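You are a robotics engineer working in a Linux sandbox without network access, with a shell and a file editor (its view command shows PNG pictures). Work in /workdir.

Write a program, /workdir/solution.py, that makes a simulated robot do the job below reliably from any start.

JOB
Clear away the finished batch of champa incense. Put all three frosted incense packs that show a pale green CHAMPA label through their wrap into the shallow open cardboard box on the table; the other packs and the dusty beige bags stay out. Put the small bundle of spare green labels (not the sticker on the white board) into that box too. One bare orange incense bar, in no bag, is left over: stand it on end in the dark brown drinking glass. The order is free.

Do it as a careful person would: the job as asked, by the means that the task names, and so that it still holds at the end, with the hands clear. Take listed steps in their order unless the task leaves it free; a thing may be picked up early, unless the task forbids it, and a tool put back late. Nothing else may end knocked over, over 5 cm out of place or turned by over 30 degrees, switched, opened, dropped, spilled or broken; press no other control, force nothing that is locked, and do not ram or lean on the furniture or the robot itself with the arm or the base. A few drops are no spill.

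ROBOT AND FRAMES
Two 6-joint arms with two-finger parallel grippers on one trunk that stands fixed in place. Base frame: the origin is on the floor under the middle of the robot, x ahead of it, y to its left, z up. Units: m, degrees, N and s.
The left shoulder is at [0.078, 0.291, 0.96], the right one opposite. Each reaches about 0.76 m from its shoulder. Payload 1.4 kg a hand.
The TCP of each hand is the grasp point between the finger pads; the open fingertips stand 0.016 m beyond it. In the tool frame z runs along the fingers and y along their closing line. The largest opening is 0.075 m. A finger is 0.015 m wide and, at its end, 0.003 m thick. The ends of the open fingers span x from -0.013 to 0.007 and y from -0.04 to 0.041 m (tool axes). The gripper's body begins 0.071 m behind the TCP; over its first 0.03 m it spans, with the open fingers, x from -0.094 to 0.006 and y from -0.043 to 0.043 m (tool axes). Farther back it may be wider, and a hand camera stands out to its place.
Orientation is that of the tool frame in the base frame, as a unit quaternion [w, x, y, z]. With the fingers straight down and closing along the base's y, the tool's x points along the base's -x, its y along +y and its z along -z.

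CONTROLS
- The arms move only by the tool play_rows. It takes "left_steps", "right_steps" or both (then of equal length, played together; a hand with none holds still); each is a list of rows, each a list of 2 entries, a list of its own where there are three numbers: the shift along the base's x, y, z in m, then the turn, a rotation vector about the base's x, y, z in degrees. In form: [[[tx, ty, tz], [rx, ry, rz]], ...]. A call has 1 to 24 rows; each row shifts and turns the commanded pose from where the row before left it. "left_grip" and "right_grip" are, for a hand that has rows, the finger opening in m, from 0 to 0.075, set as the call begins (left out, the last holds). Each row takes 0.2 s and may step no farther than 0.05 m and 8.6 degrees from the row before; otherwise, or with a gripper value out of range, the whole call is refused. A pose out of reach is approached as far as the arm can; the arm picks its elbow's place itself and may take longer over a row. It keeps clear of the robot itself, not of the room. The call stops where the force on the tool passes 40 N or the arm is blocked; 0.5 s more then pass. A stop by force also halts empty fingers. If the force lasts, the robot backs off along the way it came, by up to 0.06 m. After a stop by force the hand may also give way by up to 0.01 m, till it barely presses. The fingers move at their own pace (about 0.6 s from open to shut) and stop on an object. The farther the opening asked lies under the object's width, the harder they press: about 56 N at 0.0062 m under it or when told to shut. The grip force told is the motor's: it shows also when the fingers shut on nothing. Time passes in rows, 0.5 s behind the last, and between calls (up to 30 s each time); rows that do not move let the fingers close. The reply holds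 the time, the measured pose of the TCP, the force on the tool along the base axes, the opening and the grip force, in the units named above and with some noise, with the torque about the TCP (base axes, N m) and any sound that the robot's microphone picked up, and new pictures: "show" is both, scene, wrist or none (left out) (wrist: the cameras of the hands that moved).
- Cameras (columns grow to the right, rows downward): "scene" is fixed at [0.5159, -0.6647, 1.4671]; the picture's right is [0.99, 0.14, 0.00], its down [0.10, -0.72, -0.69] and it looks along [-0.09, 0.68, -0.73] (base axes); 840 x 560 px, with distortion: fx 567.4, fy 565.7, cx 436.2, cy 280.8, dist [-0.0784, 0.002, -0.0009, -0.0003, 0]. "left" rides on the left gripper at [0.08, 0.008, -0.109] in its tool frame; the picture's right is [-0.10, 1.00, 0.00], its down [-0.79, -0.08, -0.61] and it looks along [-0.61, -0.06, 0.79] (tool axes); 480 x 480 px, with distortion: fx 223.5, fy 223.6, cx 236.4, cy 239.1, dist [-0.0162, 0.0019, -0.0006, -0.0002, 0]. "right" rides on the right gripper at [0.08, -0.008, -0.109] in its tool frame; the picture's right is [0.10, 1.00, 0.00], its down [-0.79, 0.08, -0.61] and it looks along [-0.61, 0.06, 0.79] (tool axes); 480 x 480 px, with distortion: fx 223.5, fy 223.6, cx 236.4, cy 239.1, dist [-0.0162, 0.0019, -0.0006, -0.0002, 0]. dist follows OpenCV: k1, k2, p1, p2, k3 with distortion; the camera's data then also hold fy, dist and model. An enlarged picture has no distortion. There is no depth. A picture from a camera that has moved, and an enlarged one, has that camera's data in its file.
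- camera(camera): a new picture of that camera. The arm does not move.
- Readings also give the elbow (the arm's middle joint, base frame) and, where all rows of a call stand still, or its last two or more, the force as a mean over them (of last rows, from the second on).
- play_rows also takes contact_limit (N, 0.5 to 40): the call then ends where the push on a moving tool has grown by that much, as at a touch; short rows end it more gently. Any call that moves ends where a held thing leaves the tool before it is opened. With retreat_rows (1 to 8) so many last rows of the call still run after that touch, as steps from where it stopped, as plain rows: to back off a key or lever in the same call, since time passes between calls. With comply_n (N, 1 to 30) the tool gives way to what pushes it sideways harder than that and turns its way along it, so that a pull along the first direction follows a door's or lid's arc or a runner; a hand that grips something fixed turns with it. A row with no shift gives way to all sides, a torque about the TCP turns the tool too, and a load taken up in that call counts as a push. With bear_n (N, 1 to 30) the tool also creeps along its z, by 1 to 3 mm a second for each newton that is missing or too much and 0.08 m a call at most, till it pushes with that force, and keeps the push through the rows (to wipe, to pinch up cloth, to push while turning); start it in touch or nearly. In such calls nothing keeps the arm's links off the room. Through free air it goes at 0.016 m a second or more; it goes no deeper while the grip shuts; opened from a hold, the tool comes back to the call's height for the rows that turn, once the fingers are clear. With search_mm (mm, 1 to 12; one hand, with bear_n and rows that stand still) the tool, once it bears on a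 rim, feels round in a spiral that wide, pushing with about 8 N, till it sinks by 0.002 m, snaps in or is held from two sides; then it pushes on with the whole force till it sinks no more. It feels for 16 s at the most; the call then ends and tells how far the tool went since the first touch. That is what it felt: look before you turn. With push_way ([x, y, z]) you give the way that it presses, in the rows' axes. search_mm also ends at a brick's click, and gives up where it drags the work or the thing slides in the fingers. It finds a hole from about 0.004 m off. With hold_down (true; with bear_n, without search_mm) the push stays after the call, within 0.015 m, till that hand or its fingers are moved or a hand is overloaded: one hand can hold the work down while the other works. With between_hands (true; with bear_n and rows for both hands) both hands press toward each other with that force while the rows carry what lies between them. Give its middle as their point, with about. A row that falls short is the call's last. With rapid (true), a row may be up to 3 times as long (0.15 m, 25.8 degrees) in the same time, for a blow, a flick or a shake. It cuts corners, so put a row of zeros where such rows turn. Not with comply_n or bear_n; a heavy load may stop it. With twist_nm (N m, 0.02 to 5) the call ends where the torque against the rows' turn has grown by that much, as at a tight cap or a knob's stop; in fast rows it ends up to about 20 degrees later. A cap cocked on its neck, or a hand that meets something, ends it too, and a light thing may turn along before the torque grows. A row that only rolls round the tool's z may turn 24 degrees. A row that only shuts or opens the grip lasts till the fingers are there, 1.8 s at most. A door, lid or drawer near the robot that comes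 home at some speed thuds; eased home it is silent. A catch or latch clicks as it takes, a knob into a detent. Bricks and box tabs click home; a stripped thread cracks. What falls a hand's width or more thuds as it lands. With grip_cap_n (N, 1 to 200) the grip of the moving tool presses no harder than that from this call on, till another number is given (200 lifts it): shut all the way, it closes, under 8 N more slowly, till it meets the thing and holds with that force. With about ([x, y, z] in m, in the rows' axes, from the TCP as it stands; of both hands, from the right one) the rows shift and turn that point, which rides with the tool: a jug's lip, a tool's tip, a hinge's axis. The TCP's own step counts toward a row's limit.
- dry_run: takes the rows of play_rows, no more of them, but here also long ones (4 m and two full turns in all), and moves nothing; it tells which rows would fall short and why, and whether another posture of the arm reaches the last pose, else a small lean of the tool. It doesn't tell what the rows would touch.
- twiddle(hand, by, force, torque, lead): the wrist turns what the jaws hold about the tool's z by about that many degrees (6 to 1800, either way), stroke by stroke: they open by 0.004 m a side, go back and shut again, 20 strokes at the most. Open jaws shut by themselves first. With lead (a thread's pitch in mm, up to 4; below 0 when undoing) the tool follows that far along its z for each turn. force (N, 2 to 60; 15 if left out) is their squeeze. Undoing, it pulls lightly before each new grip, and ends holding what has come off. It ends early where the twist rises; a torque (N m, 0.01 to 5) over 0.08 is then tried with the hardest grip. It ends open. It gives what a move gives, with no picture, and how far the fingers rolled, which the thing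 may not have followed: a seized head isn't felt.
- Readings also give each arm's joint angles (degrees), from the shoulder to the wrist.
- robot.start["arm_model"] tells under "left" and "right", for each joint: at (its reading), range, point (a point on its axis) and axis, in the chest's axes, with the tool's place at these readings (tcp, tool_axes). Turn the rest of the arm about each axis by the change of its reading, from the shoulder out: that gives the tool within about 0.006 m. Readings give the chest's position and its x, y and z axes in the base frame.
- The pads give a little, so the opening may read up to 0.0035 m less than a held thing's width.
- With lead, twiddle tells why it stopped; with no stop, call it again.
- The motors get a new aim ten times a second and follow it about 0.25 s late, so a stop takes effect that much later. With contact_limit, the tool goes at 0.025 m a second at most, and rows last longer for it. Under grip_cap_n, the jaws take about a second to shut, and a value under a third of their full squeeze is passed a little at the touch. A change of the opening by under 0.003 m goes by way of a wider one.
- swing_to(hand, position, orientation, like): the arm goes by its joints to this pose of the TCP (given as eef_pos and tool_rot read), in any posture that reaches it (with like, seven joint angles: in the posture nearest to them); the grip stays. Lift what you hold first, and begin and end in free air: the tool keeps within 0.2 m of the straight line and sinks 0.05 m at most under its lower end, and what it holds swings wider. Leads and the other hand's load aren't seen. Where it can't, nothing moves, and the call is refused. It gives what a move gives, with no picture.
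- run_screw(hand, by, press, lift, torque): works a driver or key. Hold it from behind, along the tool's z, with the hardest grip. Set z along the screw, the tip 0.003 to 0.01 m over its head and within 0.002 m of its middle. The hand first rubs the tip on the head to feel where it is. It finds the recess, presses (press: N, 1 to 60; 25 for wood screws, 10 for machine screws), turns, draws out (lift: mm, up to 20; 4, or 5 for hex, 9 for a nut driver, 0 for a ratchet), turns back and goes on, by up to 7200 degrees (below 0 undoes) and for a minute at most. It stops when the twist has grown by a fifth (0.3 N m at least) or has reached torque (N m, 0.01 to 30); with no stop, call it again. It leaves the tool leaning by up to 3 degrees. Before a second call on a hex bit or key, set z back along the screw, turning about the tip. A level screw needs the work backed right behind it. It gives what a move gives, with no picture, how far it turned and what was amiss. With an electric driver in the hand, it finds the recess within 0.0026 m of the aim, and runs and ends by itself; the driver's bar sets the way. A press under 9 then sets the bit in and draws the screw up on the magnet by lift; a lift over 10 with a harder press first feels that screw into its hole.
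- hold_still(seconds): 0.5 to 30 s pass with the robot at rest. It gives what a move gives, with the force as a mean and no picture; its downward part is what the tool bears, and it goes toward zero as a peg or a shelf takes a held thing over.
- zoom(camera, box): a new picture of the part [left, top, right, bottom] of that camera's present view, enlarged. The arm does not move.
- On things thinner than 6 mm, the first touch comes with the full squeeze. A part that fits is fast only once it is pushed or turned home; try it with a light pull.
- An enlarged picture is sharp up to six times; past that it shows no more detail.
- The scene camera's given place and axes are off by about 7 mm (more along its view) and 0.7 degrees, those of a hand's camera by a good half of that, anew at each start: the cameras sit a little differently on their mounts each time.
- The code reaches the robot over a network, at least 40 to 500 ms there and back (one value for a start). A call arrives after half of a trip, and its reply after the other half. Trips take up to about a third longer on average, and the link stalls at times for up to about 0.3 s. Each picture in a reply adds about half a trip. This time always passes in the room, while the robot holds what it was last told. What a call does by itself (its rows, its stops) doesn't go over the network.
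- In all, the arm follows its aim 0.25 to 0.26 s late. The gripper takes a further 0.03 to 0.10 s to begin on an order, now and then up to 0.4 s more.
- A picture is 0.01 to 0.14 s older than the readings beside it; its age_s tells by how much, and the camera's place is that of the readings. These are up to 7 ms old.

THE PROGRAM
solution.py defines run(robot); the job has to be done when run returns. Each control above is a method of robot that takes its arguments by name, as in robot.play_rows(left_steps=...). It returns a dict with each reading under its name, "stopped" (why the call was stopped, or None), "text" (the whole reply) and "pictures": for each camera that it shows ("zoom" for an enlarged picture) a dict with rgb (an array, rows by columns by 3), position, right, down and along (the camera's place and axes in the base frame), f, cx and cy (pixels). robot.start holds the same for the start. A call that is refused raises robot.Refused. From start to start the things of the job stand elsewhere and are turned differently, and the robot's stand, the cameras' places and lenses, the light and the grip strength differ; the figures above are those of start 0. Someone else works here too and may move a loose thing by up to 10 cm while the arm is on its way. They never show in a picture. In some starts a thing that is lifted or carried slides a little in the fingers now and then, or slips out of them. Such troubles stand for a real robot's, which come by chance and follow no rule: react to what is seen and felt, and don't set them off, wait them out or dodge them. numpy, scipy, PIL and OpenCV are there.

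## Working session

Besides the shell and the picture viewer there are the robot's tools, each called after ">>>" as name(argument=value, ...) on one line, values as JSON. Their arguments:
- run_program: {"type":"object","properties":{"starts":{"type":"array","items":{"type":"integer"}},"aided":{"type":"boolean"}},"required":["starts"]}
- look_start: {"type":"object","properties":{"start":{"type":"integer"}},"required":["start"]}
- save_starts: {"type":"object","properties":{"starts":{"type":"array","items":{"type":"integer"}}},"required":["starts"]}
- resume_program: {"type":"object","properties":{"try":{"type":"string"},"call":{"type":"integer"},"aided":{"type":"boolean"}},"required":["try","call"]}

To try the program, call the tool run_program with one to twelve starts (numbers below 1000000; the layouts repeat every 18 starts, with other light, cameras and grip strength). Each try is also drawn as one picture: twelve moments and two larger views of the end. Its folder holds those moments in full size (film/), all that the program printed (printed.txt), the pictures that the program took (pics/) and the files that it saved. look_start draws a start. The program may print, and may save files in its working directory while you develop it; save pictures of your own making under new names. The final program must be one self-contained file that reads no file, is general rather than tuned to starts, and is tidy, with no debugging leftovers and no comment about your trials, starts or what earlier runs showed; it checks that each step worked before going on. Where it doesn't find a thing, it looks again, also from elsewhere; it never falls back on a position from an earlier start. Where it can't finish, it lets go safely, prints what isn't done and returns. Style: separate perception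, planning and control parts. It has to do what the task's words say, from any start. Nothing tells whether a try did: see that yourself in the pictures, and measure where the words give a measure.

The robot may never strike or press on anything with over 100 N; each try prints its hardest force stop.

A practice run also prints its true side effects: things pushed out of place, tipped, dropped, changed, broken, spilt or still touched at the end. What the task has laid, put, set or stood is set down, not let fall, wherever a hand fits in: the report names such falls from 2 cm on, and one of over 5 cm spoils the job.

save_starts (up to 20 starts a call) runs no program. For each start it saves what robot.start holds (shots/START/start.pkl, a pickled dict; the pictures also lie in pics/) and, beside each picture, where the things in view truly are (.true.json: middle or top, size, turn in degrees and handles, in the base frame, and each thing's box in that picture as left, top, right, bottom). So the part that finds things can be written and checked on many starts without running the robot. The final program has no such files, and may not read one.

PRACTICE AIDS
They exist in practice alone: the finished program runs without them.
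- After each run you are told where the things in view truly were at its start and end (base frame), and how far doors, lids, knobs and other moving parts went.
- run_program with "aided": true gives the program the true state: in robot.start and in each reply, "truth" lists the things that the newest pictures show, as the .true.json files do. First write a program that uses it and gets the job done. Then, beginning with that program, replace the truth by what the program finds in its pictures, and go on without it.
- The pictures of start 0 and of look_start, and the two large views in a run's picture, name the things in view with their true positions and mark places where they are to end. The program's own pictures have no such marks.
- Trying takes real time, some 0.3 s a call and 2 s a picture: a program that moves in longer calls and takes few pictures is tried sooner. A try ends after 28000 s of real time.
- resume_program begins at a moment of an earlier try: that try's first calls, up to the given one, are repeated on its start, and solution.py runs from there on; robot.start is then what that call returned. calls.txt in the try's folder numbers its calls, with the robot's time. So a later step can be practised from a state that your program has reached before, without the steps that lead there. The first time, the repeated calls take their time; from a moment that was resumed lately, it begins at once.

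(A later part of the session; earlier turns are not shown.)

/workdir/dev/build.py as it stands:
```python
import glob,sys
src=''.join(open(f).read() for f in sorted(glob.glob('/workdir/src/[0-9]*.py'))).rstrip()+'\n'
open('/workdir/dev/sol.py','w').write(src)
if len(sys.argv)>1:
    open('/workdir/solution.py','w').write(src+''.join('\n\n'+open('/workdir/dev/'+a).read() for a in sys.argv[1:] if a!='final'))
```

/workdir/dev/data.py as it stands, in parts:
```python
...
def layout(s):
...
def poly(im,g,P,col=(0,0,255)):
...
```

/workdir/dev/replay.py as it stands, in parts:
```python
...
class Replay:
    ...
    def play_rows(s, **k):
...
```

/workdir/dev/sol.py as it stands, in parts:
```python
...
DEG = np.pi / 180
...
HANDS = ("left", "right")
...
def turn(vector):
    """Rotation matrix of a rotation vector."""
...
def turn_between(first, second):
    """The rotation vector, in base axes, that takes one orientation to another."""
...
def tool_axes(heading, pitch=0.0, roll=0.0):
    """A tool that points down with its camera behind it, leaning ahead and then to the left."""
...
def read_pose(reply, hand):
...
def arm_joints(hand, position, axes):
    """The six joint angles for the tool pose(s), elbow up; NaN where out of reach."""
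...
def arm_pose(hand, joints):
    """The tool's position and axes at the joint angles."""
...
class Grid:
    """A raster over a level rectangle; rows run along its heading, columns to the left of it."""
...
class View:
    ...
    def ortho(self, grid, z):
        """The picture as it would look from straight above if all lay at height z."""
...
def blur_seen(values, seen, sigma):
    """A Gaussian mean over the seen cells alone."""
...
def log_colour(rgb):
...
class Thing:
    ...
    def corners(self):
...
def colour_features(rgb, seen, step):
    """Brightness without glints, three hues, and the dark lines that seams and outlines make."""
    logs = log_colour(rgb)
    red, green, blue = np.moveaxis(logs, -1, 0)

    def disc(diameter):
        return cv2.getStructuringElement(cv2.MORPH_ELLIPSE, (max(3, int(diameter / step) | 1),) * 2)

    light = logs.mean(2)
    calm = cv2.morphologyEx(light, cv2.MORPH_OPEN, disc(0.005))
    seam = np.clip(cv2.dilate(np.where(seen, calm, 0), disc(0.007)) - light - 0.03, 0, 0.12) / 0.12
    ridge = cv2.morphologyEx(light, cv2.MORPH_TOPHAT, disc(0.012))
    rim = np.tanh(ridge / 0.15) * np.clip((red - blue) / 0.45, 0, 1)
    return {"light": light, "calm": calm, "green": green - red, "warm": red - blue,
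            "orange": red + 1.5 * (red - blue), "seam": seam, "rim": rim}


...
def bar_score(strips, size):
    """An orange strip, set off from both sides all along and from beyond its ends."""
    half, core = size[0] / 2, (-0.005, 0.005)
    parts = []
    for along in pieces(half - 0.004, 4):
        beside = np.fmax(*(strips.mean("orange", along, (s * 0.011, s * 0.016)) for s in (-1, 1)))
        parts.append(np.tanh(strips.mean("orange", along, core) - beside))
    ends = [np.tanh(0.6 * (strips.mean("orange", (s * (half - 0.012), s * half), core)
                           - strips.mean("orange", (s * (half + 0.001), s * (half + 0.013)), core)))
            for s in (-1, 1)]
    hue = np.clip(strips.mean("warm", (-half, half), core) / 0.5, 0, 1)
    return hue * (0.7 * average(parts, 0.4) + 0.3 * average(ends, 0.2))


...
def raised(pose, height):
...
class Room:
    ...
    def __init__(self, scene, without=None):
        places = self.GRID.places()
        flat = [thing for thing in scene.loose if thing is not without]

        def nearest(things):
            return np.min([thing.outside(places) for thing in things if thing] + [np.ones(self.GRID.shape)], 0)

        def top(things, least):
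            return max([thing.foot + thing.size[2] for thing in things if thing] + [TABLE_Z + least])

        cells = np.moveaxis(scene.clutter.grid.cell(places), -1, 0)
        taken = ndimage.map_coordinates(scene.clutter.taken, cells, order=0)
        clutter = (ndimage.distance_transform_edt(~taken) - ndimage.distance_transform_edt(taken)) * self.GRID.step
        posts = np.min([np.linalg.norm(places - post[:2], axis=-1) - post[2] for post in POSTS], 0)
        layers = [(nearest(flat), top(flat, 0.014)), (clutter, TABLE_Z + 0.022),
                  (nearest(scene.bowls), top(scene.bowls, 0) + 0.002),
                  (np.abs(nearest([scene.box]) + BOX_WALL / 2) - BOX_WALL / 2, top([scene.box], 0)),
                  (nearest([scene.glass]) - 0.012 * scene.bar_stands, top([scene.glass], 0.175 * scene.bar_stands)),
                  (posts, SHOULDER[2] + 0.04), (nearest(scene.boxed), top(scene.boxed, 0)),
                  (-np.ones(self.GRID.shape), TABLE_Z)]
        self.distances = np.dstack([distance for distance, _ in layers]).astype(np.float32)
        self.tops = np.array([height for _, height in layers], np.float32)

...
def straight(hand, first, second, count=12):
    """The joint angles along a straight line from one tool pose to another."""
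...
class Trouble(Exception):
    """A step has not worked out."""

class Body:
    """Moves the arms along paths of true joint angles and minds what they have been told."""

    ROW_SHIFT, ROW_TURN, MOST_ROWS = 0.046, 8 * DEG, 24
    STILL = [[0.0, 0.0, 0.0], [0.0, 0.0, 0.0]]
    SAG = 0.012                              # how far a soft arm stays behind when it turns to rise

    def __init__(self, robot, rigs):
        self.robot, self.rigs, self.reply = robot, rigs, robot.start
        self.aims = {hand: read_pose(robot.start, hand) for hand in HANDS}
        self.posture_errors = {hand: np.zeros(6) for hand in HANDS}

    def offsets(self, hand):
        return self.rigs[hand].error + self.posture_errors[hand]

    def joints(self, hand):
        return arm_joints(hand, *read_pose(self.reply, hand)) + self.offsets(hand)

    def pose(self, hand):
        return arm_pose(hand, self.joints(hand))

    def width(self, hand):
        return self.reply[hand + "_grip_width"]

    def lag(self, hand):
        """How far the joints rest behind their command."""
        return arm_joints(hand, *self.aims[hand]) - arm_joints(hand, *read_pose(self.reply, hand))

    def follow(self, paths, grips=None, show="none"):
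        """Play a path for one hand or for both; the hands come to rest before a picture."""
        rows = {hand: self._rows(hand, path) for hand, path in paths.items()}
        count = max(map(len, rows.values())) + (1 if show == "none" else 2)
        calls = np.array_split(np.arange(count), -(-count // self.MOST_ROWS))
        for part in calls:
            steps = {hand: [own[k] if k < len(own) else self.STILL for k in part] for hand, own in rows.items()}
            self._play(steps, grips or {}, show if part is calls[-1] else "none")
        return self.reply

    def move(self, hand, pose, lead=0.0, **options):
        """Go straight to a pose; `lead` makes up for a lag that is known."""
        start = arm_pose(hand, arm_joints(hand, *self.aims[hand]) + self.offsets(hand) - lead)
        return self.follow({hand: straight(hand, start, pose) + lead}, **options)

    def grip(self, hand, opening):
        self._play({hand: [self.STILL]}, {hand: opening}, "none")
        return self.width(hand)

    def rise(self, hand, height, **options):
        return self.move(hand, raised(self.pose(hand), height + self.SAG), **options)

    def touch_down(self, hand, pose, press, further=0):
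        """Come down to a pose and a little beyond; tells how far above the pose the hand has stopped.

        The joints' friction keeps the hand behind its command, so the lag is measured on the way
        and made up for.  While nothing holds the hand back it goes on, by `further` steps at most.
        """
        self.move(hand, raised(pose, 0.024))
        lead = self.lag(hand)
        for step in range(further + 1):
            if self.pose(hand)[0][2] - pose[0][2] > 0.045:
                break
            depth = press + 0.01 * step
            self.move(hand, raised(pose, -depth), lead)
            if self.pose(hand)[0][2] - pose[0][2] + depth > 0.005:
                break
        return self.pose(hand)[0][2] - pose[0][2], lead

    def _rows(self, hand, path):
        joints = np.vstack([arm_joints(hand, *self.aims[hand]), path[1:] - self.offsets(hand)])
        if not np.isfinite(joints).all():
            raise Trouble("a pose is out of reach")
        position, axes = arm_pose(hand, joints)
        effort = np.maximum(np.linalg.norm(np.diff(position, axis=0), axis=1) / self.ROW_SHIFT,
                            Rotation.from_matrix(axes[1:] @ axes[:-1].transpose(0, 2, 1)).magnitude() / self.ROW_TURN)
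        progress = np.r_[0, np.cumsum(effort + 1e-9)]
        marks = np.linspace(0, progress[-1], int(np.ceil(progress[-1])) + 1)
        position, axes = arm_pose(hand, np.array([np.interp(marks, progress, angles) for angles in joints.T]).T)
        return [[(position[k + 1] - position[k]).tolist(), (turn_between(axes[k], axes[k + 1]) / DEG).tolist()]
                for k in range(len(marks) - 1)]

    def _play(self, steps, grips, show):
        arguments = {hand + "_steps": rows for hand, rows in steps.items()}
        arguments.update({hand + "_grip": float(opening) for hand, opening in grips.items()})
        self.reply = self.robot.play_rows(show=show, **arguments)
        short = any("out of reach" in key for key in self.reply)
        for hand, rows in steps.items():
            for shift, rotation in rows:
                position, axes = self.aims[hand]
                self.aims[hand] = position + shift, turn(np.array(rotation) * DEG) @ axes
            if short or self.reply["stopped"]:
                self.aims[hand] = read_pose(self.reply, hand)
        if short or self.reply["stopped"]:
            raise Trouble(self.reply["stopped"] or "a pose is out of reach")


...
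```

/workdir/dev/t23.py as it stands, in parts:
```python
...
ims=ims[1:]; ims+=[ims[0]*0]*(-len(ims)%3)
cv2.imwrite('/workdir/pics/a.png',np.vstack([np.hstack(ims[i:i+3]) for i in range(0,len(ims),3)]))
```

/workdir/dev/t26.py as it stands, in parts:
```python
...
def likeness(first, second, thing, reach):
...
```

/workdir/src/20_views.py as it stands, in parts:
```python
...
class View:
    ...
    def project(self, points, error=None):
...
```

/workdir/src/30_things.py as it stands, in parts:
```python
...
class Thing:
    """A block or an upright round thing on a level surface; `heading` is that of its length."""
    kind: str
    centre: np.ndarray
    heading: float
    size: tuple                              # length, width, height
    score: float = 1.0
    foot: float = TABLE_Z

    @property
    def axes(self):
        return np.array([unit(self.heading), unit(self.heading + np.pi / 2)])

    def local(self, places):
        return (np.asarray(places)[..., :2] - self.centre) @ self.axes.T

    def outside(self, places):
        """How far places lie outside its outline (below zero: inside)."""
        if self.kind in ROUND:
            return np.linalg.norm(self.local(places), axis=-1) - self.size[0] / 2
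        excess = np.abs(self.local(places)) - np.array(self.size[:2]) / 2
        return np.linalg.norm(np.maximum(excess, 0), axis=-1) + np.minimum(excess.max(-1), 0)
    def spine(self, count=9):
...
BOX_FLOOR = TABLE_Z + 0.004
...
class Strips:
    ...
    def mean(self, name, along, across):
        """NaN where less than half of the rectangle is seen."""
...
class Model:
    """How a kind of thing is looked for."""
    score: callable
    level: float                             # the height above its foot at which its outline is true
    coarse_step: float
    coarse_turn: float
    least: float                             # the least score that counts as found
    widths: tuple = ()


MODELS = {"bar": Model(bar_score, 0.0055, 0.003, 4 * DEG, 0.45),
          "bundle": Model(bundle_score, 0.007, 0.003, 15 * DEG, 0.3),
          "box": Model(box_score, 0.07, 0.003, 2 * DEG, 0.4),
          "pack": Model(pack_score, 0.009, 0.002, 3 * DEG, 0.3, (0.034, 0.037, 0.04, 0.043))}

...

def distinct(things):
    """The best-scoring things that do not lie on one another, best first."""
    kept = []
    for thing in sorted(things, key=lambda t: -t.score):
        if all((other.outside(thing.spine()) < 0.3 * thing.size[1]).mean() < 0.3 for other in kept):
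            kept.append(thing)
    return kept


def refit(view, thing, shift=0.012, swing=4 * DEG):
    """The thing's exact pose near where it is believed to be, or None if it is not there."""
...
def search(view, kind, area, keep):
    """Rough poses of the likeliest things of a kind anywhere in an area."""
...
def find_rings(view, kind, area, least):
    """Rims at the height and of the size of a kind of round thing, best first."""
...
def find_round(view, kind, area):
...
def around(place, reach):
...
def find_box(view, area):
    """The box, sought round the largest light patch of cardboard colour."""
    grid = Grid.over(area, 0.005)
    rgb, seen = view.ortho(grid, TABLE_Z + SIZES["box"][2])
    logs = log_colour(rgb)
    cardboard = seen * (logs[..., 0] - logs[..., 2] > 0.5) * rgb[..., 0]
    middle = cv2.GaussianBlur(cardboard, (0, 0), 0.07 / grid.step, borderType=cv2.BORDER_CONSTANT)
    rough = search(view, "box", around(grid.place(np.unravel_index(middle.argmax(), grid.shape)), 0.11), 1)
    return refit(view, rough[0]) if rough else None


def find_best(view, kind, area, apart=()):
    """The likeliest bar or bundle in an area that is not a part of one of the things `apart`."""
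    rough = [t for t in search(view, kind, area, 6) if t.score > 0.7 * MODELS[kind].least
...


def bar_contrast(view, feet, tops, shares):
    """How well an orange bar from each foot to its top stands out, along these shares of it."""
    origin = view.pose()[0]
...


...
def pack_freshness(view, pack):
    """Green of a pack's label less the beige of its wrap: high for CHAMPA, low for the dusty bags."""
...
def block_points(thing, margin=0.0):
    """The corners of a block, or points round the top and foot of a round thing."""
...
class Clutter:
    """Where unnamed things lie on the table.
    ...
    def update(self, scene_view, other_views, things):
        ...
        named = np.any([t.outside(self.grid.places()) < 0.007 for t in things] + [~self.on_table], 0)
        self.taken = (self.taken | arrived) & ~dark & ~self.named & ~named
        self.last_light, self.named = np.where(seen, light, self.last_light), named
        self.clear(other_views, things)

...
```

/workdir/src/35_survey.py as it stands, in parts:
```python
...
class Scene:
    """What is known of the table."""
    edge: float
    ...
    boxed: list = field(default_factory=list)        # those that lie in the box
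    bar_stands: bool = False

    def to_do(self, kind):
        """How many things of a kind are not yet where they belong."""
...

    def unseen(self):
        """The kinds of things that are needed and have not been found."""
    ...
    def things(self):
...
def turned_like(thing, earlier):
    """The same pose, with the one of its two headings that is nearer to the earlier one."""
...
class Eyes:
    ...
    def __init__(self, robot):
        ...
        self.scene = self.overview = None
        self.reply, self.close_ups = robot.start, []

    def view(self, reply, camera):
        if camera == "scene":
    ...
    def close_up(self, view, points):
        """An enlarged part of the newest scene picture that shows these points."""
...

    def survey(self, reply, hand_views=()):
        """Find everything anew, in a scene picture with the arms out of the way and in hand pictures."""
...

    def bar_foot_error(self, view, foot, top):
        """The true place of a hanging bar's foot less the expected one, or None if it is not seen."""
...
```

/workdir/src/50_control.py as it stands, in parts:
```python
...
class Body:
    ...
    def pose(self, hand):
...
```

```bash
cd /workdir/src; cp -r /workdir/src /workdir/dev/src_008; python - <<'E'
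import re
def sub(f,a,b,c=1):
    s=open(f).read(); assert a in s,(f,a); open(f,'w').write(s.replace(a,b,c))
def cut(f,a,b,new=''):
    s=open(f).read(); i=s.index(a); j=s.index(b,i) if b else len(s); open(f,'w').write(s[:i]+new+s[j:])
T='30_things.py'
sub(T,'''    foot: float = TABLE_Z

    @property''','''    foot: float = TABLE_Z
    view: View = None                        # the picture that it was found in

    @property''')
cut(T,'def find_best(','def bar_contrast(','''def likeness(first, second, thing, reach=0.0):
    """How alike a thing's place looks in two views, up to a small shift; -1 if too little is seen."""
    grid = Grid(thing.centre, np.array(thing.size[:2]) + 0.024 + 2 * reach, 0.0015, thing.heading)
    planes, sight = [], []
    for view in (first, second):
        rgb, seen = view.ortho(grid, thing.foot + 0.7 * thing.size[2])
        red, green, blue = np.moveaxis(cv2.morphologyEx(log_colour(rgb), cv2.MORPH_OPEN, np.ones((3, 3))), -1, 0)
        looks = np.dstack([(red + green + blue) / 3, red - blue, 2 * (green - red)])
        planes.append(blur_seen(looks, seen, 1.0) - blur_seen(looks, seen, 0.012 / grid.step))
        sight.append(seen)
    pad = int(reach / grid.step)
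    rows, columns = np.array(grid.shape) - 2 * pad
    fixed, best = np.s_[pad:pad + rows, pad:pad + columns], -1.0
    for i, j in itertools.product(range(2 * pad + 1), repeat=2):
        both = sight[0][fixed] & sight[1][i:i + rows, j:j + columns]
        if both.mean() > 0.2:
            a, b = planes[0][fixed][both], planes[1][i:i + rows, j:j + columns][both]
            best = max(best, float((a * b).sum() / np.sqrt((a * a).sum() * (b * b).sum() + 1e-9)))
    return best


''')
sub(T,'''        self.taken = (self.taken | arrived) & ~dark & ~self.named & ~named
''','''        stayed = seen & (np.abs(change) < 0.12)
        self.taken = (self.taken | arrived | self.named & stayed) & ~dark & ~named
''')

S='35_survey.py'
sub(S,'''    bar_stands: bool = False
''','''    bar_stands: bool = False
    dropped: set = field(default_factory=set)        # kinds of which one has slipped from the fingers
''')
sub(S,'''        self.reply, self.close_ups = robot.start, []
''','''        self.reply, self.close_ups = robot.start, []
        self.freshest = {}                   # for each camera, the highest freshness of a pack so far
''')
cut(S,'    def survey(self','    def bar_foot_error(','''    def survey(self, reply, hand_views=(), expected=()):
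        """Take stock in a scene picture with the arms out of the way, and in hand pictures.

        What looks as it did is kept; the rest is sought where it is expected and all over the table.
        """
        scene, self.overview = self.scene, self.view(reply, "scene")
        views = [self.overview, *hand_views]
        self.find_holders(views)
        self._find_bowls(views)
        alike = {thing: likeness(thing.view, self.overview, thing) if thing.view.camera == "scene" else 1.0
                 for thing in scene.loose}
        scene.loose = [thing for thing, value in alike.items() if value > 0.95]
        doubtful = [thing for thing, value in alike.items() if 0.65 < value <= 0.95]
        for kind in ("pack", "bar", "bundle"):
            seeds = [thing for thing in (*expected, *doubtful) if thing.kind == kind]
            for view in views:
                if kind in scene.unseen():
                    self._add(self._find(view, kind, seeds))
        self._add(doubtful)
        scene.clutter.update(self.overview, hand_views, scene.things())

    def find_holders(self, views):
        """Find the box and the glass; what lies in the box goes with it."""
        scene, area = self.scene, (self.scene.edge, 0.8, -0.45, 0.4)
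        old, box, glass = scene.box, None, None
        for view in views:
            box = box or (old and refit(view, old)) or find_box(view, area)
            near = find_rings(view, "glass", around(scene.glass.centre, 0.012), 0.45) if scene.glass else []
            glass = glass or next(iter(near or find_round(view, "glass", area)), None)
        if old and box:
            box = turned_like(box, old)
            scene.boxed = [replace(t, centre=box.centre + old.local(t.centre) @ box.axes,
                                   heading=t.heading + box.heading - old.heading) for t in scene.boxed]
        scene.box, scene.glass = box or old, glass or scene.glass

    def _find_bowls(self, views):
        scene = self.scene
        for view in views:
            for bowl in find_round(view, "bowl", scene.area):
                others = [b for b in scene.bowls if np.linalg.norm(b.centre - bowl.centre) > 0.13]
                apart = not scene.glass or scene.glass.outside(bowl.centre) > bowl.size[0] / 2
                if apart and bowl.score > 0.6 and (view is self.overview or len(others) == len(scene.bowls) < 2):
                    scene.bowls = others + [bowl]

    def _add(self, things):
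        for thing in things:
            if thing.kind in self.scene.unseen() and self._is_new(thing):
                self.scene.loose.append(thing)

    def _is_new(self, thing):
        """Whether this is not just another sight of something known."""
        scene = self.scene
        if scene.box and scene.box.outside(thing.centre) < 0 and thing.kind not in scene.dropped:
            return False
        return not any(bowl.outside(thing.centre) < 0 for bowl in scene.bowls) and not any(
            overlap(thing, other) for other in scene.loose + scene.boxed
            if other.kind in (thing.kind, "pack") and (thing.kind == other.kind or thing.kind not in scene.dropped))

    def _find(self, view, kind, seeds):
        """The things of a kind that a view shows and that are not yet known, likeliest first."""
        rough = [t for t in search(view, kind, self.scene.area, 12) if t.score > 0.7 * MODELS[kind].least]
        rough = distinct([t for t in (*seeds, *rough) if self._is_new(t)])
        if kind == "pack":
            rough = self._fresh(view, rough)
        found = [refit(self.close_up(view, block_points(t, 0.025)), self._settled(t), 0.018)
                 for t in rough[:6 if kind == "pack" else 3]]
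        found = distinct([replace(t, view=view) for t in found if t and t.score > MODELS[kind].sure])
        return sorted(found, key=lambda t: t.foot)

    def _settled(self, thing):
        box = self.scene.box
        return replace(thing, foot=BOX_FLOOR if box and box.outside(thing.centre) < 0 else TABLE_Z)

    def _fresh(self, view, packs):
        """Those that are not dusty bags with a greenish stain."""
        values = [pack_freshness(view, pack) for pack in packs]
        best = max([self.freshest.get(view.camera, -1)] + [v for v, p in zip(values, packs) if p.score > 0.5])
        self.freshest[view.camera] = best
        return [pack for pack, value in zip(packs, values) if value > best - 0.15]

    def confirm(self, thing, close, whole):
        """The exact pose of a thing that a hand hovers over, or None if it is no longer there."""
        found = refit(close, thing, 0.03)
        if found and found.score > 0.6 * thing.score:
            along, across = thing.local(found.centre)
            if abs(along) < 0.016 and abs(across) < 0.012:
                share = 1.0 if thing.kind == "bundle" else 0.5
                return replace(thing, centre=thing.centre + [share * along, across] @ thing.axes,
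                               heading=turned_like(found, thing).heading)
            if found.score > 0.9 * thing.score:
                return None
        alike = max(likeness(thing.view, close, thing, 0.006), likeness(thing.view, whole, thing) - 0.2)
        return thing if alike > 0.45 else None

''')
sub(S,'''    def to_do(self, kind):''','''    @property
    def area(self):
        return self.edge - 0.02, 0.8, -0.55, 0.42

    def to_do(self, kind):''')
sub(T,'''def distinct(things):
    """The best-scoring things that do not lie on one another, best first."""
    kept = []
    for thing in sorted(things, key=lambda t: -t.score):
        if all((other.outside(thing.spine()) < 0.3 * thing.size[1]).mean() < 0.3 for other in kept):
''','''def overlap(thing, other):
    return (other.outside(thing.spine()) < 0.3 * thing.size[1]).mean() >= 0.3


def distinct(things):
    """The best-scoring things that do not lie on one another, best first."""
    kept = []
    for thing in sorted(things, key=lambda t: -t.score):
        if not any(overlap(thing, other) for other in kept):
''')
sub(T,'''    least: float                             # the least score that counts as found
''','''    least: float                             # the least score of one that is known to be there
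    sure: float                              # the least score of one that is found anew
''')
sub(T,'4 * DEG, 0.45)','4 * DEG, 0.45, 0.5)'); sub(T,'15 * DEG, 0.3)','15 * DEG, 0.3, 0.35)'); sub(T,'2 * DEG, 0.4)','2 * DEG, 0.4, 0.5)'); sub(T,'3 * DEG, 0.3, (','3 * DEG, 0.3, 0.55, (')
sub(T,'''    return refit(view, rough[0]) if rough else None
''','''    box = refit(view, rough[0]) if rough else None
    return box if box and box.score > MODELS["box"].sure else None
''')
E
cat ../dev/t16.py | head -40
```

```text
from t8 import *
import sys
q=np.random.default_rng(0).uniform([-60,0,40,-80,30,-110],[60,70,140,80,150,110],(1000,6))*DEG
from t14 import fkq
for h in HANDS:
    p,R=arm_pose(h,q); print(np.nanmedian(np.abs(arm_joints(h,p,R)-q)), np.abs(fkq(q[0],SIDE[h])[1]-R[0]).max(),np.abs(fkq(q[0],SIDE[h])[0]-p[0]).max())
for s in range(int(sys.argv[1]),36,2):
    t=time.time(); V=views(s); D=layout(s); v=V['scene']; t=time.time()-t; area=(D['edge']+0.01,0.8,-0.55,0.4)
    g=find_round(v,'glass',area); b=find_round(v,'bowl',area); bar=find_best(v,'bar',area); box=find_box(v,area)
    e=lambda c,x:((c.centre-x)*1000).round()
    print(s,'%.1fs'%t,'gl',[(round(c.score,2),*e(c,D['glass']).astype(int).tolist()) for c in g],'bowl',[(round(c.score,2),*min(e(c,D['bowl']),e(c,D['shift']+[0.437,-0.471]),key=np.linalg.norm).astype(int).tolist()) for c in b],e(bar,D['bar'][0]),e(box,D['box'][0]) if box else None)
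```

```bash
cd /workdir/src; cat > /workdir/dev/ed.py <<'E'
def sub(f,a,b,c=1):
    f='/workdir/src/'+f; s=open(f).read(); assert a in s,(f,a); open(f,'w').write(s.replace(a,b,c))
def cut(f,a,b,new=''):
    f='/workdir/src/'+f; s=open(f).read(); i=s.index(a); j=s.index(b,i) if b else len(s); open(f,'w').write(s[:i]+new+s[j:])
G,V,T,S,P,C,J='10_geometry.py 20_views.py 30_things.py 35_survey.py 40_planning.py 50_control.py 60_job.py'.split()
E
cd ../dev; python - <<'E'
from ed import *
cut(S,'    def _is_new(','    def _settled(','''    def _is_new(self, thing):
        """Whether this is not a part of something known; only what was dropped may lie on or in that."""
        scene = self.scene
        if any(overlap(thing, other) for other in scene.loose + scene.boxed if other.kind == thing.kind):
            return False
        return thing.kind in scene.dropped or all(
            other.outside(thing.centre) > 0 for other in scene.things() if other is not scene.glass)

    def _find(self, view, kind):
        """The things of a kind that a view shows and that are not yet known, likeliest first."""
        rough = [thing for thing in search(view, kind, self.scene.area, 12)
                 if thing.score > 0.7 * MODELS[kind].least and self._is_new(thing)]
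        rough = self._fresh(view, rough)[:5] if kind == "pack" else rough[:2]
        found = [refit(self.close_up(view, block_points(t, 0.025)), self._settled(t)) for t in rough]
        found = distinct([replace(t, view=view) for t in found if t and t.score > MODELS[kind].sure])
        return sorted(found, key=lambda t: t.foot)

''')
sub(S,'''            seeds = [thing for thing in (*expected, *doubtful) if thing.kind == kind]
''','')
sub(S,'self._find(view, kind, seeds)','self._find(view, kind)')
sub(S,'hand_views=(), expected=()','hand_views=()')
sub(S,'What looks as it did is kept; the rest is sought where it is expected and all over the table.','What looks as it did is kept, and the rest is sought all over the table.')
E
python build.py; cat t8.py | head -20; cat > t27.py <<'E'
from t8 import *
import sys, sol
np.set_printoptions(precision=0,suppress=True,linewidth=200)
class E2(Eyes):
    def close_up(self, view, points):
        if view.camera!='scene': return view
        for z in self.Z:
            px=z.project(points)
            if (px>0).all() and (px<z.pixels.shape[1::-1]).all(): return z
        return view
class R: start={}
for s in range(int(sys.argv[1]),36,2):
    V=views(s); D=layout(s); e=E2(R); e.Z=[v for k,v in V.items() if v.camera=='scene' and k not in('scene','start')]
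    e.scene=Scene(D['edge'],Clutter(D['edge']),V['scene'].pose()[0]); e.overview=V['scene']; e.find_holders([V['scene']]); e._find_bowls([V['scene']])
    sure={k:m.sure for k,m in MODELS.items()}; out=f'{s:2d} bowls {len(e.scene.bowls)}'
    for k in('pack','bar','bundle'):
        m=MODELS[k]; MODELS[k]=replace(m,sure=0.2,least=m.least); tr_=[p[0] for p in D['packs']] if k=='pack' else [D[k][0]]
        for vn in (('scene','left') if k=='pack' else ('scene',)):
            F=e._find(V[vn],k); good=[t for t in F if min(np.linalg.norm(t.centre-c) for c in tr_)<0.025]
            out+=f' |{k[:2]} '+' '.join(f'{t.score*100:.0f}' for t in good)+' x'+' '.join(f'{t.score*100:.0f}' for t in F if t not in good)
            if vn=='scene': keep=good
        e.scene.loose+=keep; MODELS[k]=m
    print(out,flush=True)
E
(python t27.py 0 > /tmp/a.txt & python t27.py 1 > /tmp/b.txt; wait); sort -n /tmp/a.txt /tmp/b.txt
```

```text
from data import *
def extra(s):
    st=tr.start(s); rigs={n:Rig() for n in('scene',)+HANDS}; V={'scene':View(st['pictures']['scene'],'scene',rigs['scene'],st)}
    for h in HANDS: V[h+'0']=View(st['pictures'][h],h,rigs[h],st)
    f=f'/workdir/pics/cal{s}.pkl'; names=['left0','right0']
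    if not os.path.exists(f):
        Registration(rigs).calibrate(V['scene'],[V[n] for n in names])
        pickle.dump(({n:r.error for n,r in rigs.items()},{n:V[n].own_error for n in names}),open(f,'wb'))
    a,b=pickle.load(open(f,'rb'))
    for n in a: rigs[n].error=a[n]
    for n in b: V[n].own_error=b[n]
    V['packs']=V['scene']; return V
def views(s): return load(s) if s>=18 else extra(s)
if __name__=='__main__':
  for s in range(36):
    V=views(s); D=layout(s); out=[]
    for kind in('glass','bowl'):
        for n in ('scene','left0')+(('right0',) if kind=='glass' else ()):
            C=find_rings(V[n],kind,(0.25,0.8,-0.45,0.4),30); ok=[c for c in C if np.linalg.norm(c.centre-D[kind])<0.02]; no=[c for c in C if c not in ok]
            out.append((f'{ok[0].score:.2f}'+(f' {((ok[0].centre-D[kind])*1000).round()}' if n=='scene' else '') if ok else '----')+f'/{no[0].score:.2f}')Traceback (most recent call last):
  File "/workdir/dev/t27.py", line 19, in <module>
    F=e._find(V[vn],k); good=[t for t in F if min(np.linalg.norm(t.centre-c) for c in tr_)<0.025]
              ~^^^^
KeyError: 'left'
Traceback (most recent call last):
  File "/workdir/dev/t27.py", line 19, in <module>
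    F=e._find(V[vn],k); good=[t for t in F if min(np.linalg.norm(t.centre-c) for c in tr_)<0.025]
              ~^^^^
KeyError: 'left'
```

```bash
cd /workdir/dev; sed -i "s/('scene','left') if/('scene','left' if 'left' in V else 'left0') if/" t27.py; (python t27.py 0 > /tmp/a.txt & python t27.py 1 > /tmp/b.txt; wait); sort -n /tmp/a.txt /tmp/b.txt
```

```text
 0 bowls 1 |pa 92 74 69 x44 43 |pa 97 71 66 x38 33 |ba 81 x |bu 85 x
 1 bowls 2 |pa 84 76 76 x49 38 |pa 89 66 x35 |ba 79 x63 |bu 85 x
 2 bowls 2 |pa 93 82 82 x43 40 |pa 96 70 60 x47 44 |ba 87 x52 |bu 74 x30
 3 bowls 2 |pa 87 85 84 x44 |pa 90 65 x36 33 |ba 87 x69 |bu 68 x32
 4 bowls 2 |pa 91 74 70 x36 |pa 78 69 x48 37 |ba 87 x66 |bu 63 x31
 5 bowls 2 |pa 91 71 69 x39 37 |pa 88 66 x35 34 32 |ba 86 x50 |bu 74 x
 6 bowls 2 |pa 93 71 65 x43 39 |pa 89 62 x50 36 36 |ba 84 x45 |bu 85 x
 7 bowls 2 |pa 85 69 67 x41 38 |pa 95 71 x46 37 37 |ba 86 x52 |bu 30 x
 8 bowls 2 |pa 91 87 83 x40 35 |pa 88 49 x48 36 |ba 87 x69 |bu 59 x
 9 bowls 2 |pa 94 78 74 x41 34 |pa 96 71 69 x53 49 |ba 87 x52 |bu 82 x
10 bowls 2 |pa 92 81 69 x40 35 |pa 84 71 x50 39 38 |ba 85 x52 |bu 81 x
11 bowls 2 |pa 79 79 77 x34 |pa 81 x48 34 33 |ba 87 x65 |bu 67 x
12 bowls 2 |pa 91 86 81 x31 30 |pa 88 65 x33 32 |ba 86 x69 |bu 67 x
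13 bowls 2 |pa 95 77 74 x56 41 |pa 91 70 68 x40 36 |ba 81 x47 |bu 73 x
14 bowls 1 |pa 87 85 83 x |pa 80 64 x47 |ba 85 x |bu 90 x
15 bowls 2 |pa 94 69 66 x48 42 |pa 87 66 x33 32 |ba 75 x |bu 83 x
16 bowls 2 |pa 86 85 79 x38 |pa 93 78 74 x41 39 |ba 89 x66 |bu 67 x
17 bowls 2 |pa 92 67 50 x44 35 |pa 90 60 x39 35 34 |ba 84 x47 |bu 79 x
18 bowls 2 |pa 92 91 77 x36 |pa 77 74 72 x49 |ba 90 x68 |bu 87 x
19 bowls 2 |pa 87 79 78 x46 40 |pa 79 73 x49 37 |ba 90 x59 |bu 67 x
20 bowls 2 |pa 91 91 81 x35 31 |pa 81 75 70 x49 |ba 89 x69 |bu 79 x
21 bowls 2 |pa 93 82 75 x45 35 |pa 78 74 x49 32 |ba 89 x |bu 94 x41
22 bowls 2 |pa 93 80 76 x43 37 |pa 78 75 x49 41 |ba 85 x |bu 93 x50
23 bowls 2 |pa 93 81 73 x45 38 |pa 74 74 x49 39 |ba 90 x46 |bu 91 x
24 bowls 2 |pa 87 85 73 x40 |pa 79 71 x49 41 34 |ba 90 x67 |bu 92 x
25 bowls 2 |pa 83 82 76 x33 |pa 79 78 x49 34 |ba 90 x68 |bu 72 x
26 bowls 2 |pa 93 85 83 x44 38 |pa 80 77 x48 38 33 |ba 89 x |bu 87 x33
27 bowls 2 |pa 92 85 72 x42 40 |pa 80 75 62 x49 |ba 89 x61 |bu 61 x
28 bowls 2 |pa 93 83 79 x42 36 |pa 81 77 76 x49 38 |ba 89 x |bu 91 x
29 bowls 2 |pa 92 82 79 x42 38 |pa 80 77 x49 38 34 |ba 87 x57 |bu 87 x
30 bowls 2 |pa 90 80 71 x36 32 |pa 77 77 65 x49 |ba 88 x72 |bu 86 x
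31 bowls 1 |pa 82 82 77 x34 |pa 79 74 x49 37 |ba 90 x66 |bu 85 x
32 bowls 2 |pa 91 82 78 x40 38 |pa 78 75 65 x49 |ba 84 x48 |bu 44 x
33 bowls 2 |pa 92 78 74 x45 37 |pa 78 74 x49 32 |ba 89 x49 |bu 93 x
34 bowls 2 |pa 91 79 78 x35 35 |pa 76 76 x49 40 |ba 89 x65 |bu 88 x
35 bowls 2 |pa 91 75 73 x44 33 |pa 76 73 x50 |ba 89 x |bu 83 x
```

```bash
cd /workdir/dev; cat > t28.py <<'E'
exec(open('t27.py').read().split('for s in range')[0])
ims=[]
for s,k in ((3,'bar'),(18,'bar'),(30,'bar'),(27,'bar'),(19,'bar'),(21,'bundle'),(22,'bundle'),(7,'bundle')):
    V=views(s); D=layout(s); e=E2(R); e.Z=[v for k,v in V.items() if v.camera=='scene' and k not in('scene','start')]
    e.scene=Scene(D['edge'],Clutter(D['edge']),V['scene'].pose()[0]); e.overview=V['scene']; e.find_holders([V['scene']]); e._find_bowls([V['scene']])
    e._add(e._find(V['scene'],'pack')); m=MODELS[k]; MODELS[k]=replace(m,sure=0.2)
    F=[t for t in e._find(V['scene'],k) if np.linalg.norm(t.centre-D[k][0])>0.025 or s==7]
    for t in F[:1]:
        print(s,k,t.centre*1000,t.score,e.scene.box.outside(t.centre))
        g=Grid(t.centre,(0.24,0.16),0.001,t.heading); im=bgr(V['scene'],g,TABLE_Z+0.006); poly(im,g,t.corners()); ims.append(im)
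cv2.imwrite('/workdir/pics/a.png',np.hstack(ims))
E
python t28.py
```

```text
3 bar [ 559. -484.] 0.6898197531700134 0.16634427477233013
18 bar [ 575. -525.] 0.6789290904998779 0.18812739495530187
30 bar [ 587. -527.] 0.7159015536308289 0.2535002355392223
27 bar [ 535. -521.] 0.6055567264556885 0.14833379938919006
19 bar [ 517. -535.] 0.591999888420105 0.27320849847066236
21 bundle [289. 113.] 0.4086742699146271 0.21017990413055976
22 bundle [192. 163.] 0.49502408504486084 0.18846972261563638
7 bundle [616. 134.] 0.30203181505203247 0.2724734062398379
```

View /workdir/pics/a.png

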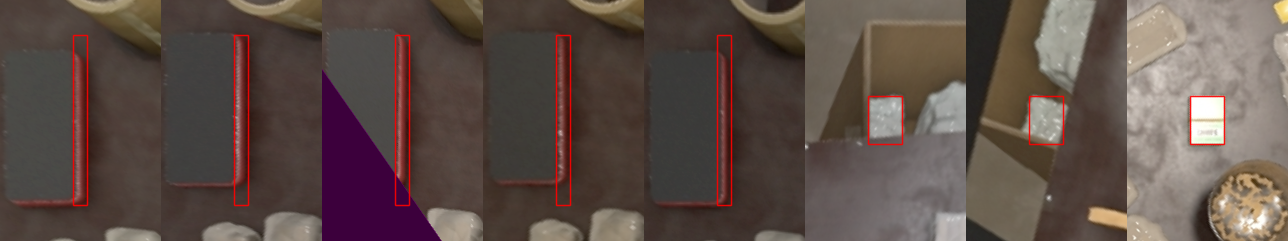

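```bash
cd /workdir/dev; python - <<'E'
from ed import *
sub(T,'''"warm": red - blue,
            "orange"''','''"warm": red - blue,
            "yellow": green - blue, "orange"''')
sub(T,'''    hue = np.clip(strips.mean("warm", (-half, half), core) / 0.5, 0, 1)
''','''    hue = np.clip(np.minimum(strips.mean("warm", (-half, half), core) / 0.5,
                             strips.mean("yellow", (-half, half), core) / 0.25), 0, 1)
''')
sub(T,'0.3, 0.55, (','0.3, 0.58, (')
sub(S,'return self.edge - 0.02, 0.8','return self.edge + 0.01, 0.8')
sub(P,'''        posts = np.min(''','''        filled = all(thing.kind != "bar" for thing in scene.loose)
        posts = np.min(''')
sub(P,'''0.012 * scene.bar_stands, top([scene.glass], 0.175 * scene.bar_stands))''','''0.012 * filled, top([scene.glass], 0.175 * filled))''')

cut(C,'class Body:',None,'''class Body:
    """Moves the arms along paths of true joint angles and minds what they have been told."""

    ROW_SHIFT, ROW_TURN, MOST_ROWS = 0.046, 8 * DEG, 24
    STILL = [[0.0, 0.0, 0.0], [0.0, 0.0, 0.0]]
    SAG = 0.012                              # how far a soft arm stays behind when it turns to rise
    TOUCH = 7.0                              # newtons; friction alone seldom changes by as much

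    def __init__(self, robot, rigs):
        self.robot, self.rigs, self.reply = robot, rigs, robot.start
        self.aims = {hand: read_pose(robot.start, hand) for hand in HANDS}
        self.posture_errors = {hand: np.zeros(6) for hand in HANDS}

    def offsets(self, hand):
        return self.rigs[hand].error + self.posture_errors[hand]

    def joints(self, hand):
        return arm_joints(hand, *read_pose(self.reply, hand)) + self.offsets(hand)

    def pose(self, hand):
        return arm_pose(hand, self.joints(hand))

    def width(self, hand):
        return self.reply[hand + "_grip_width"]

    def follow(self, paths, grips=None, show="none", pace=1.0):
        """Play a path for one hand or for both; the hands come to rest before a picture."""
        rows = {hand: self._rows(hand, path, pace) for hand, path in paths.items()}
        count = max(map(len, rows.values())) + (1 if show == "none" else 2)
        calls = np.array_split(np.arange(count), -(-count // self.MOST_ROWS))
        for part in calls:
            steps = {hand: [own[k] if k < len(own) else self.STILL for k in part] for hand, own in rows.items()}
            if self._play(steps, grips or {}, show=show if part is calls[-1] else "none"):
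                raise Trouble(self.reply["stopped"].split(";")[0])
        return self.reply

    def move(self, hand, pose, **options):
        return self.follow({hand: straight(hand, self.pose(hand), pose)}, **options)

    def grip(self, hand, opening):
        self._play({hand: [self.STILL]}, {hand: opening})
        return self.width(hand)

    def rise(self, hand, height):
        """Go straight up, as far as the arm reaches."""
        start = self.pose(hand)
        path = straight(hand, start, raised(start, height + self.SAG))
        reached = np.isfinite(path).all(1).cumprod().sum()
        if reached > 1:
            self.follow({hand: path[:reached]})

    def touch_down(self, hand, pose, beyond):
        """Feel down to a pose, and at most so far beyond it; tells how far above it the hand has stopped.

        Friction keeps the joints behind their command, so that lag is measured and made up for.
        It can also feign a touch, so an early one counts only if the hand gets no farther.
        """
        height = self.pose(hand)[0][2] - pose[0][2]
        self.move(hand, raised(pose, height - 0.012))
        lag = arm_joints(hand, *self.aims[hand]) - arm_joints(hand, *read_pose(self.reply, hand))
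        for _ in range(6):
            before = self.pose(hand)[0][2] - pose[0][2]
            rows = self._rows(hand, straight(hand, raised(pose, before), raised(pose, -beyond)) + lag, 0.25)
            touched = self._play({hand: rows[:self.MOST_ROWS]}, {}, contact_limit=self.TOUCH)
            height = self.pose(hand)[0][2] - pose[0][2]
            if not touched or height < 0.002 or height > before - 0.003:
                break
        return height

    def _rows(self, hand, path, pace):
        joints = np.vstack([arm_joints(hand, *self.aims[hand]), path[1:] - self.offsets(hand)])
        if not np.isfinite(joints).all():
            raise Trouble("a pose is out of reach")
        position, axes = arm_pose(hand, joints)
        effort = np.maximum(np.linalg.norm(np.diff(position, axis=0), axis=1) / self.ROW_SHIFT,
                            Rotation.from_matrix(axes[1:] @ axes[:-1].transpose(0, 2, 1)).magnitude() / self.ROW_TURN)
        progress = np.r_[0, np.cumsum(effort / pace + 1e-9)]
        marks = np.linspace(0, progress[-1], int(np.ceil(progress[-1])) + 1)
        position, axes = arm_pose(hand, np.array([np.interp(marks, progress, angles) for angles in joints.T]).T)
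        return [[(position[k + 1] - position[k]).tolist(), (turn_between(axes[k], axes[k + 1]) / DEG).tolist()]
                for k in range(len(marks) - 1)]

    def _play(self, steps, grips, **options):
        """Play rows; tells whether the call was stopped."""
        options.update({hand + "_steps": rows for hand, rows in steps.items()})
        options.update({hand + "_grip": float(opening) for hand, opening in grips.items()})
        try:
            self.reply = self.robot.play_rows(**options)
        except self.robot.Refused as refusal:
            raise Trouble(f"a move was refused ({refusal})") from refusal
        for hand, rows in steps.items():
            for shift, rotation in rows:
                position, axes = self.aims[hand]
                self.aims[hand] = position + shift, turn(np.array(rotation) * DEG) @ axes
            if self.reply["stopped"] or any(key.startswith(hand + " hand out of reach") for key in self.reply):
                self.aims[hand] = read_pose(self.reply, hand)
        return bool(self.reply["stopped"])


''')
E
python build.py; python - <<'E'
from sol import *
np.set_printoptions(precision=0,suppress=True)
for p,a in (((0.2,0.44,1.02),0),((0.24,0.44,1.0),20),((0.22,0.44,1.0),20),((0.24,0.44,1.01),25),((0.22,0.45,1.0),15),((0.43,0.16,0.94),0),((0.35,0.2,0.96),0),((0.35,0.2,0.96),8)):
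    print(p,a,arm_joints('left',np.array(p),tool_axes(0.0,a*DEG))/DEG)
E
```

```text
(0.2, 0.44, 1.02) 0 [-37.  -8. 103.  85.  90. -37.]
(0.24, 0.44, 1.0) 20 [-40. -16. 113.  67.  77. -39.]
(0.22, 0.44, 1.0) 20 [-44. -19. 115.  69.  76. -42.]
(0.24, 0.44, 1.01) 25 [-43. -19. 114.  67.  73. -40.]
(0.22, 0.45, 1.0) 15 [-43. -14. 112.  72.  80. -42.]
(0.43, 0.16, 0.94) 0 [19. 39. 62. 79. 90. 19.]
(0.35, 0.2, 0.96) 0 [17. 17. 90. 73. 90. 17.]
(0.35, 0.2, 0.96) 8 [18. 10. 98. 65. 92. 18.]
```

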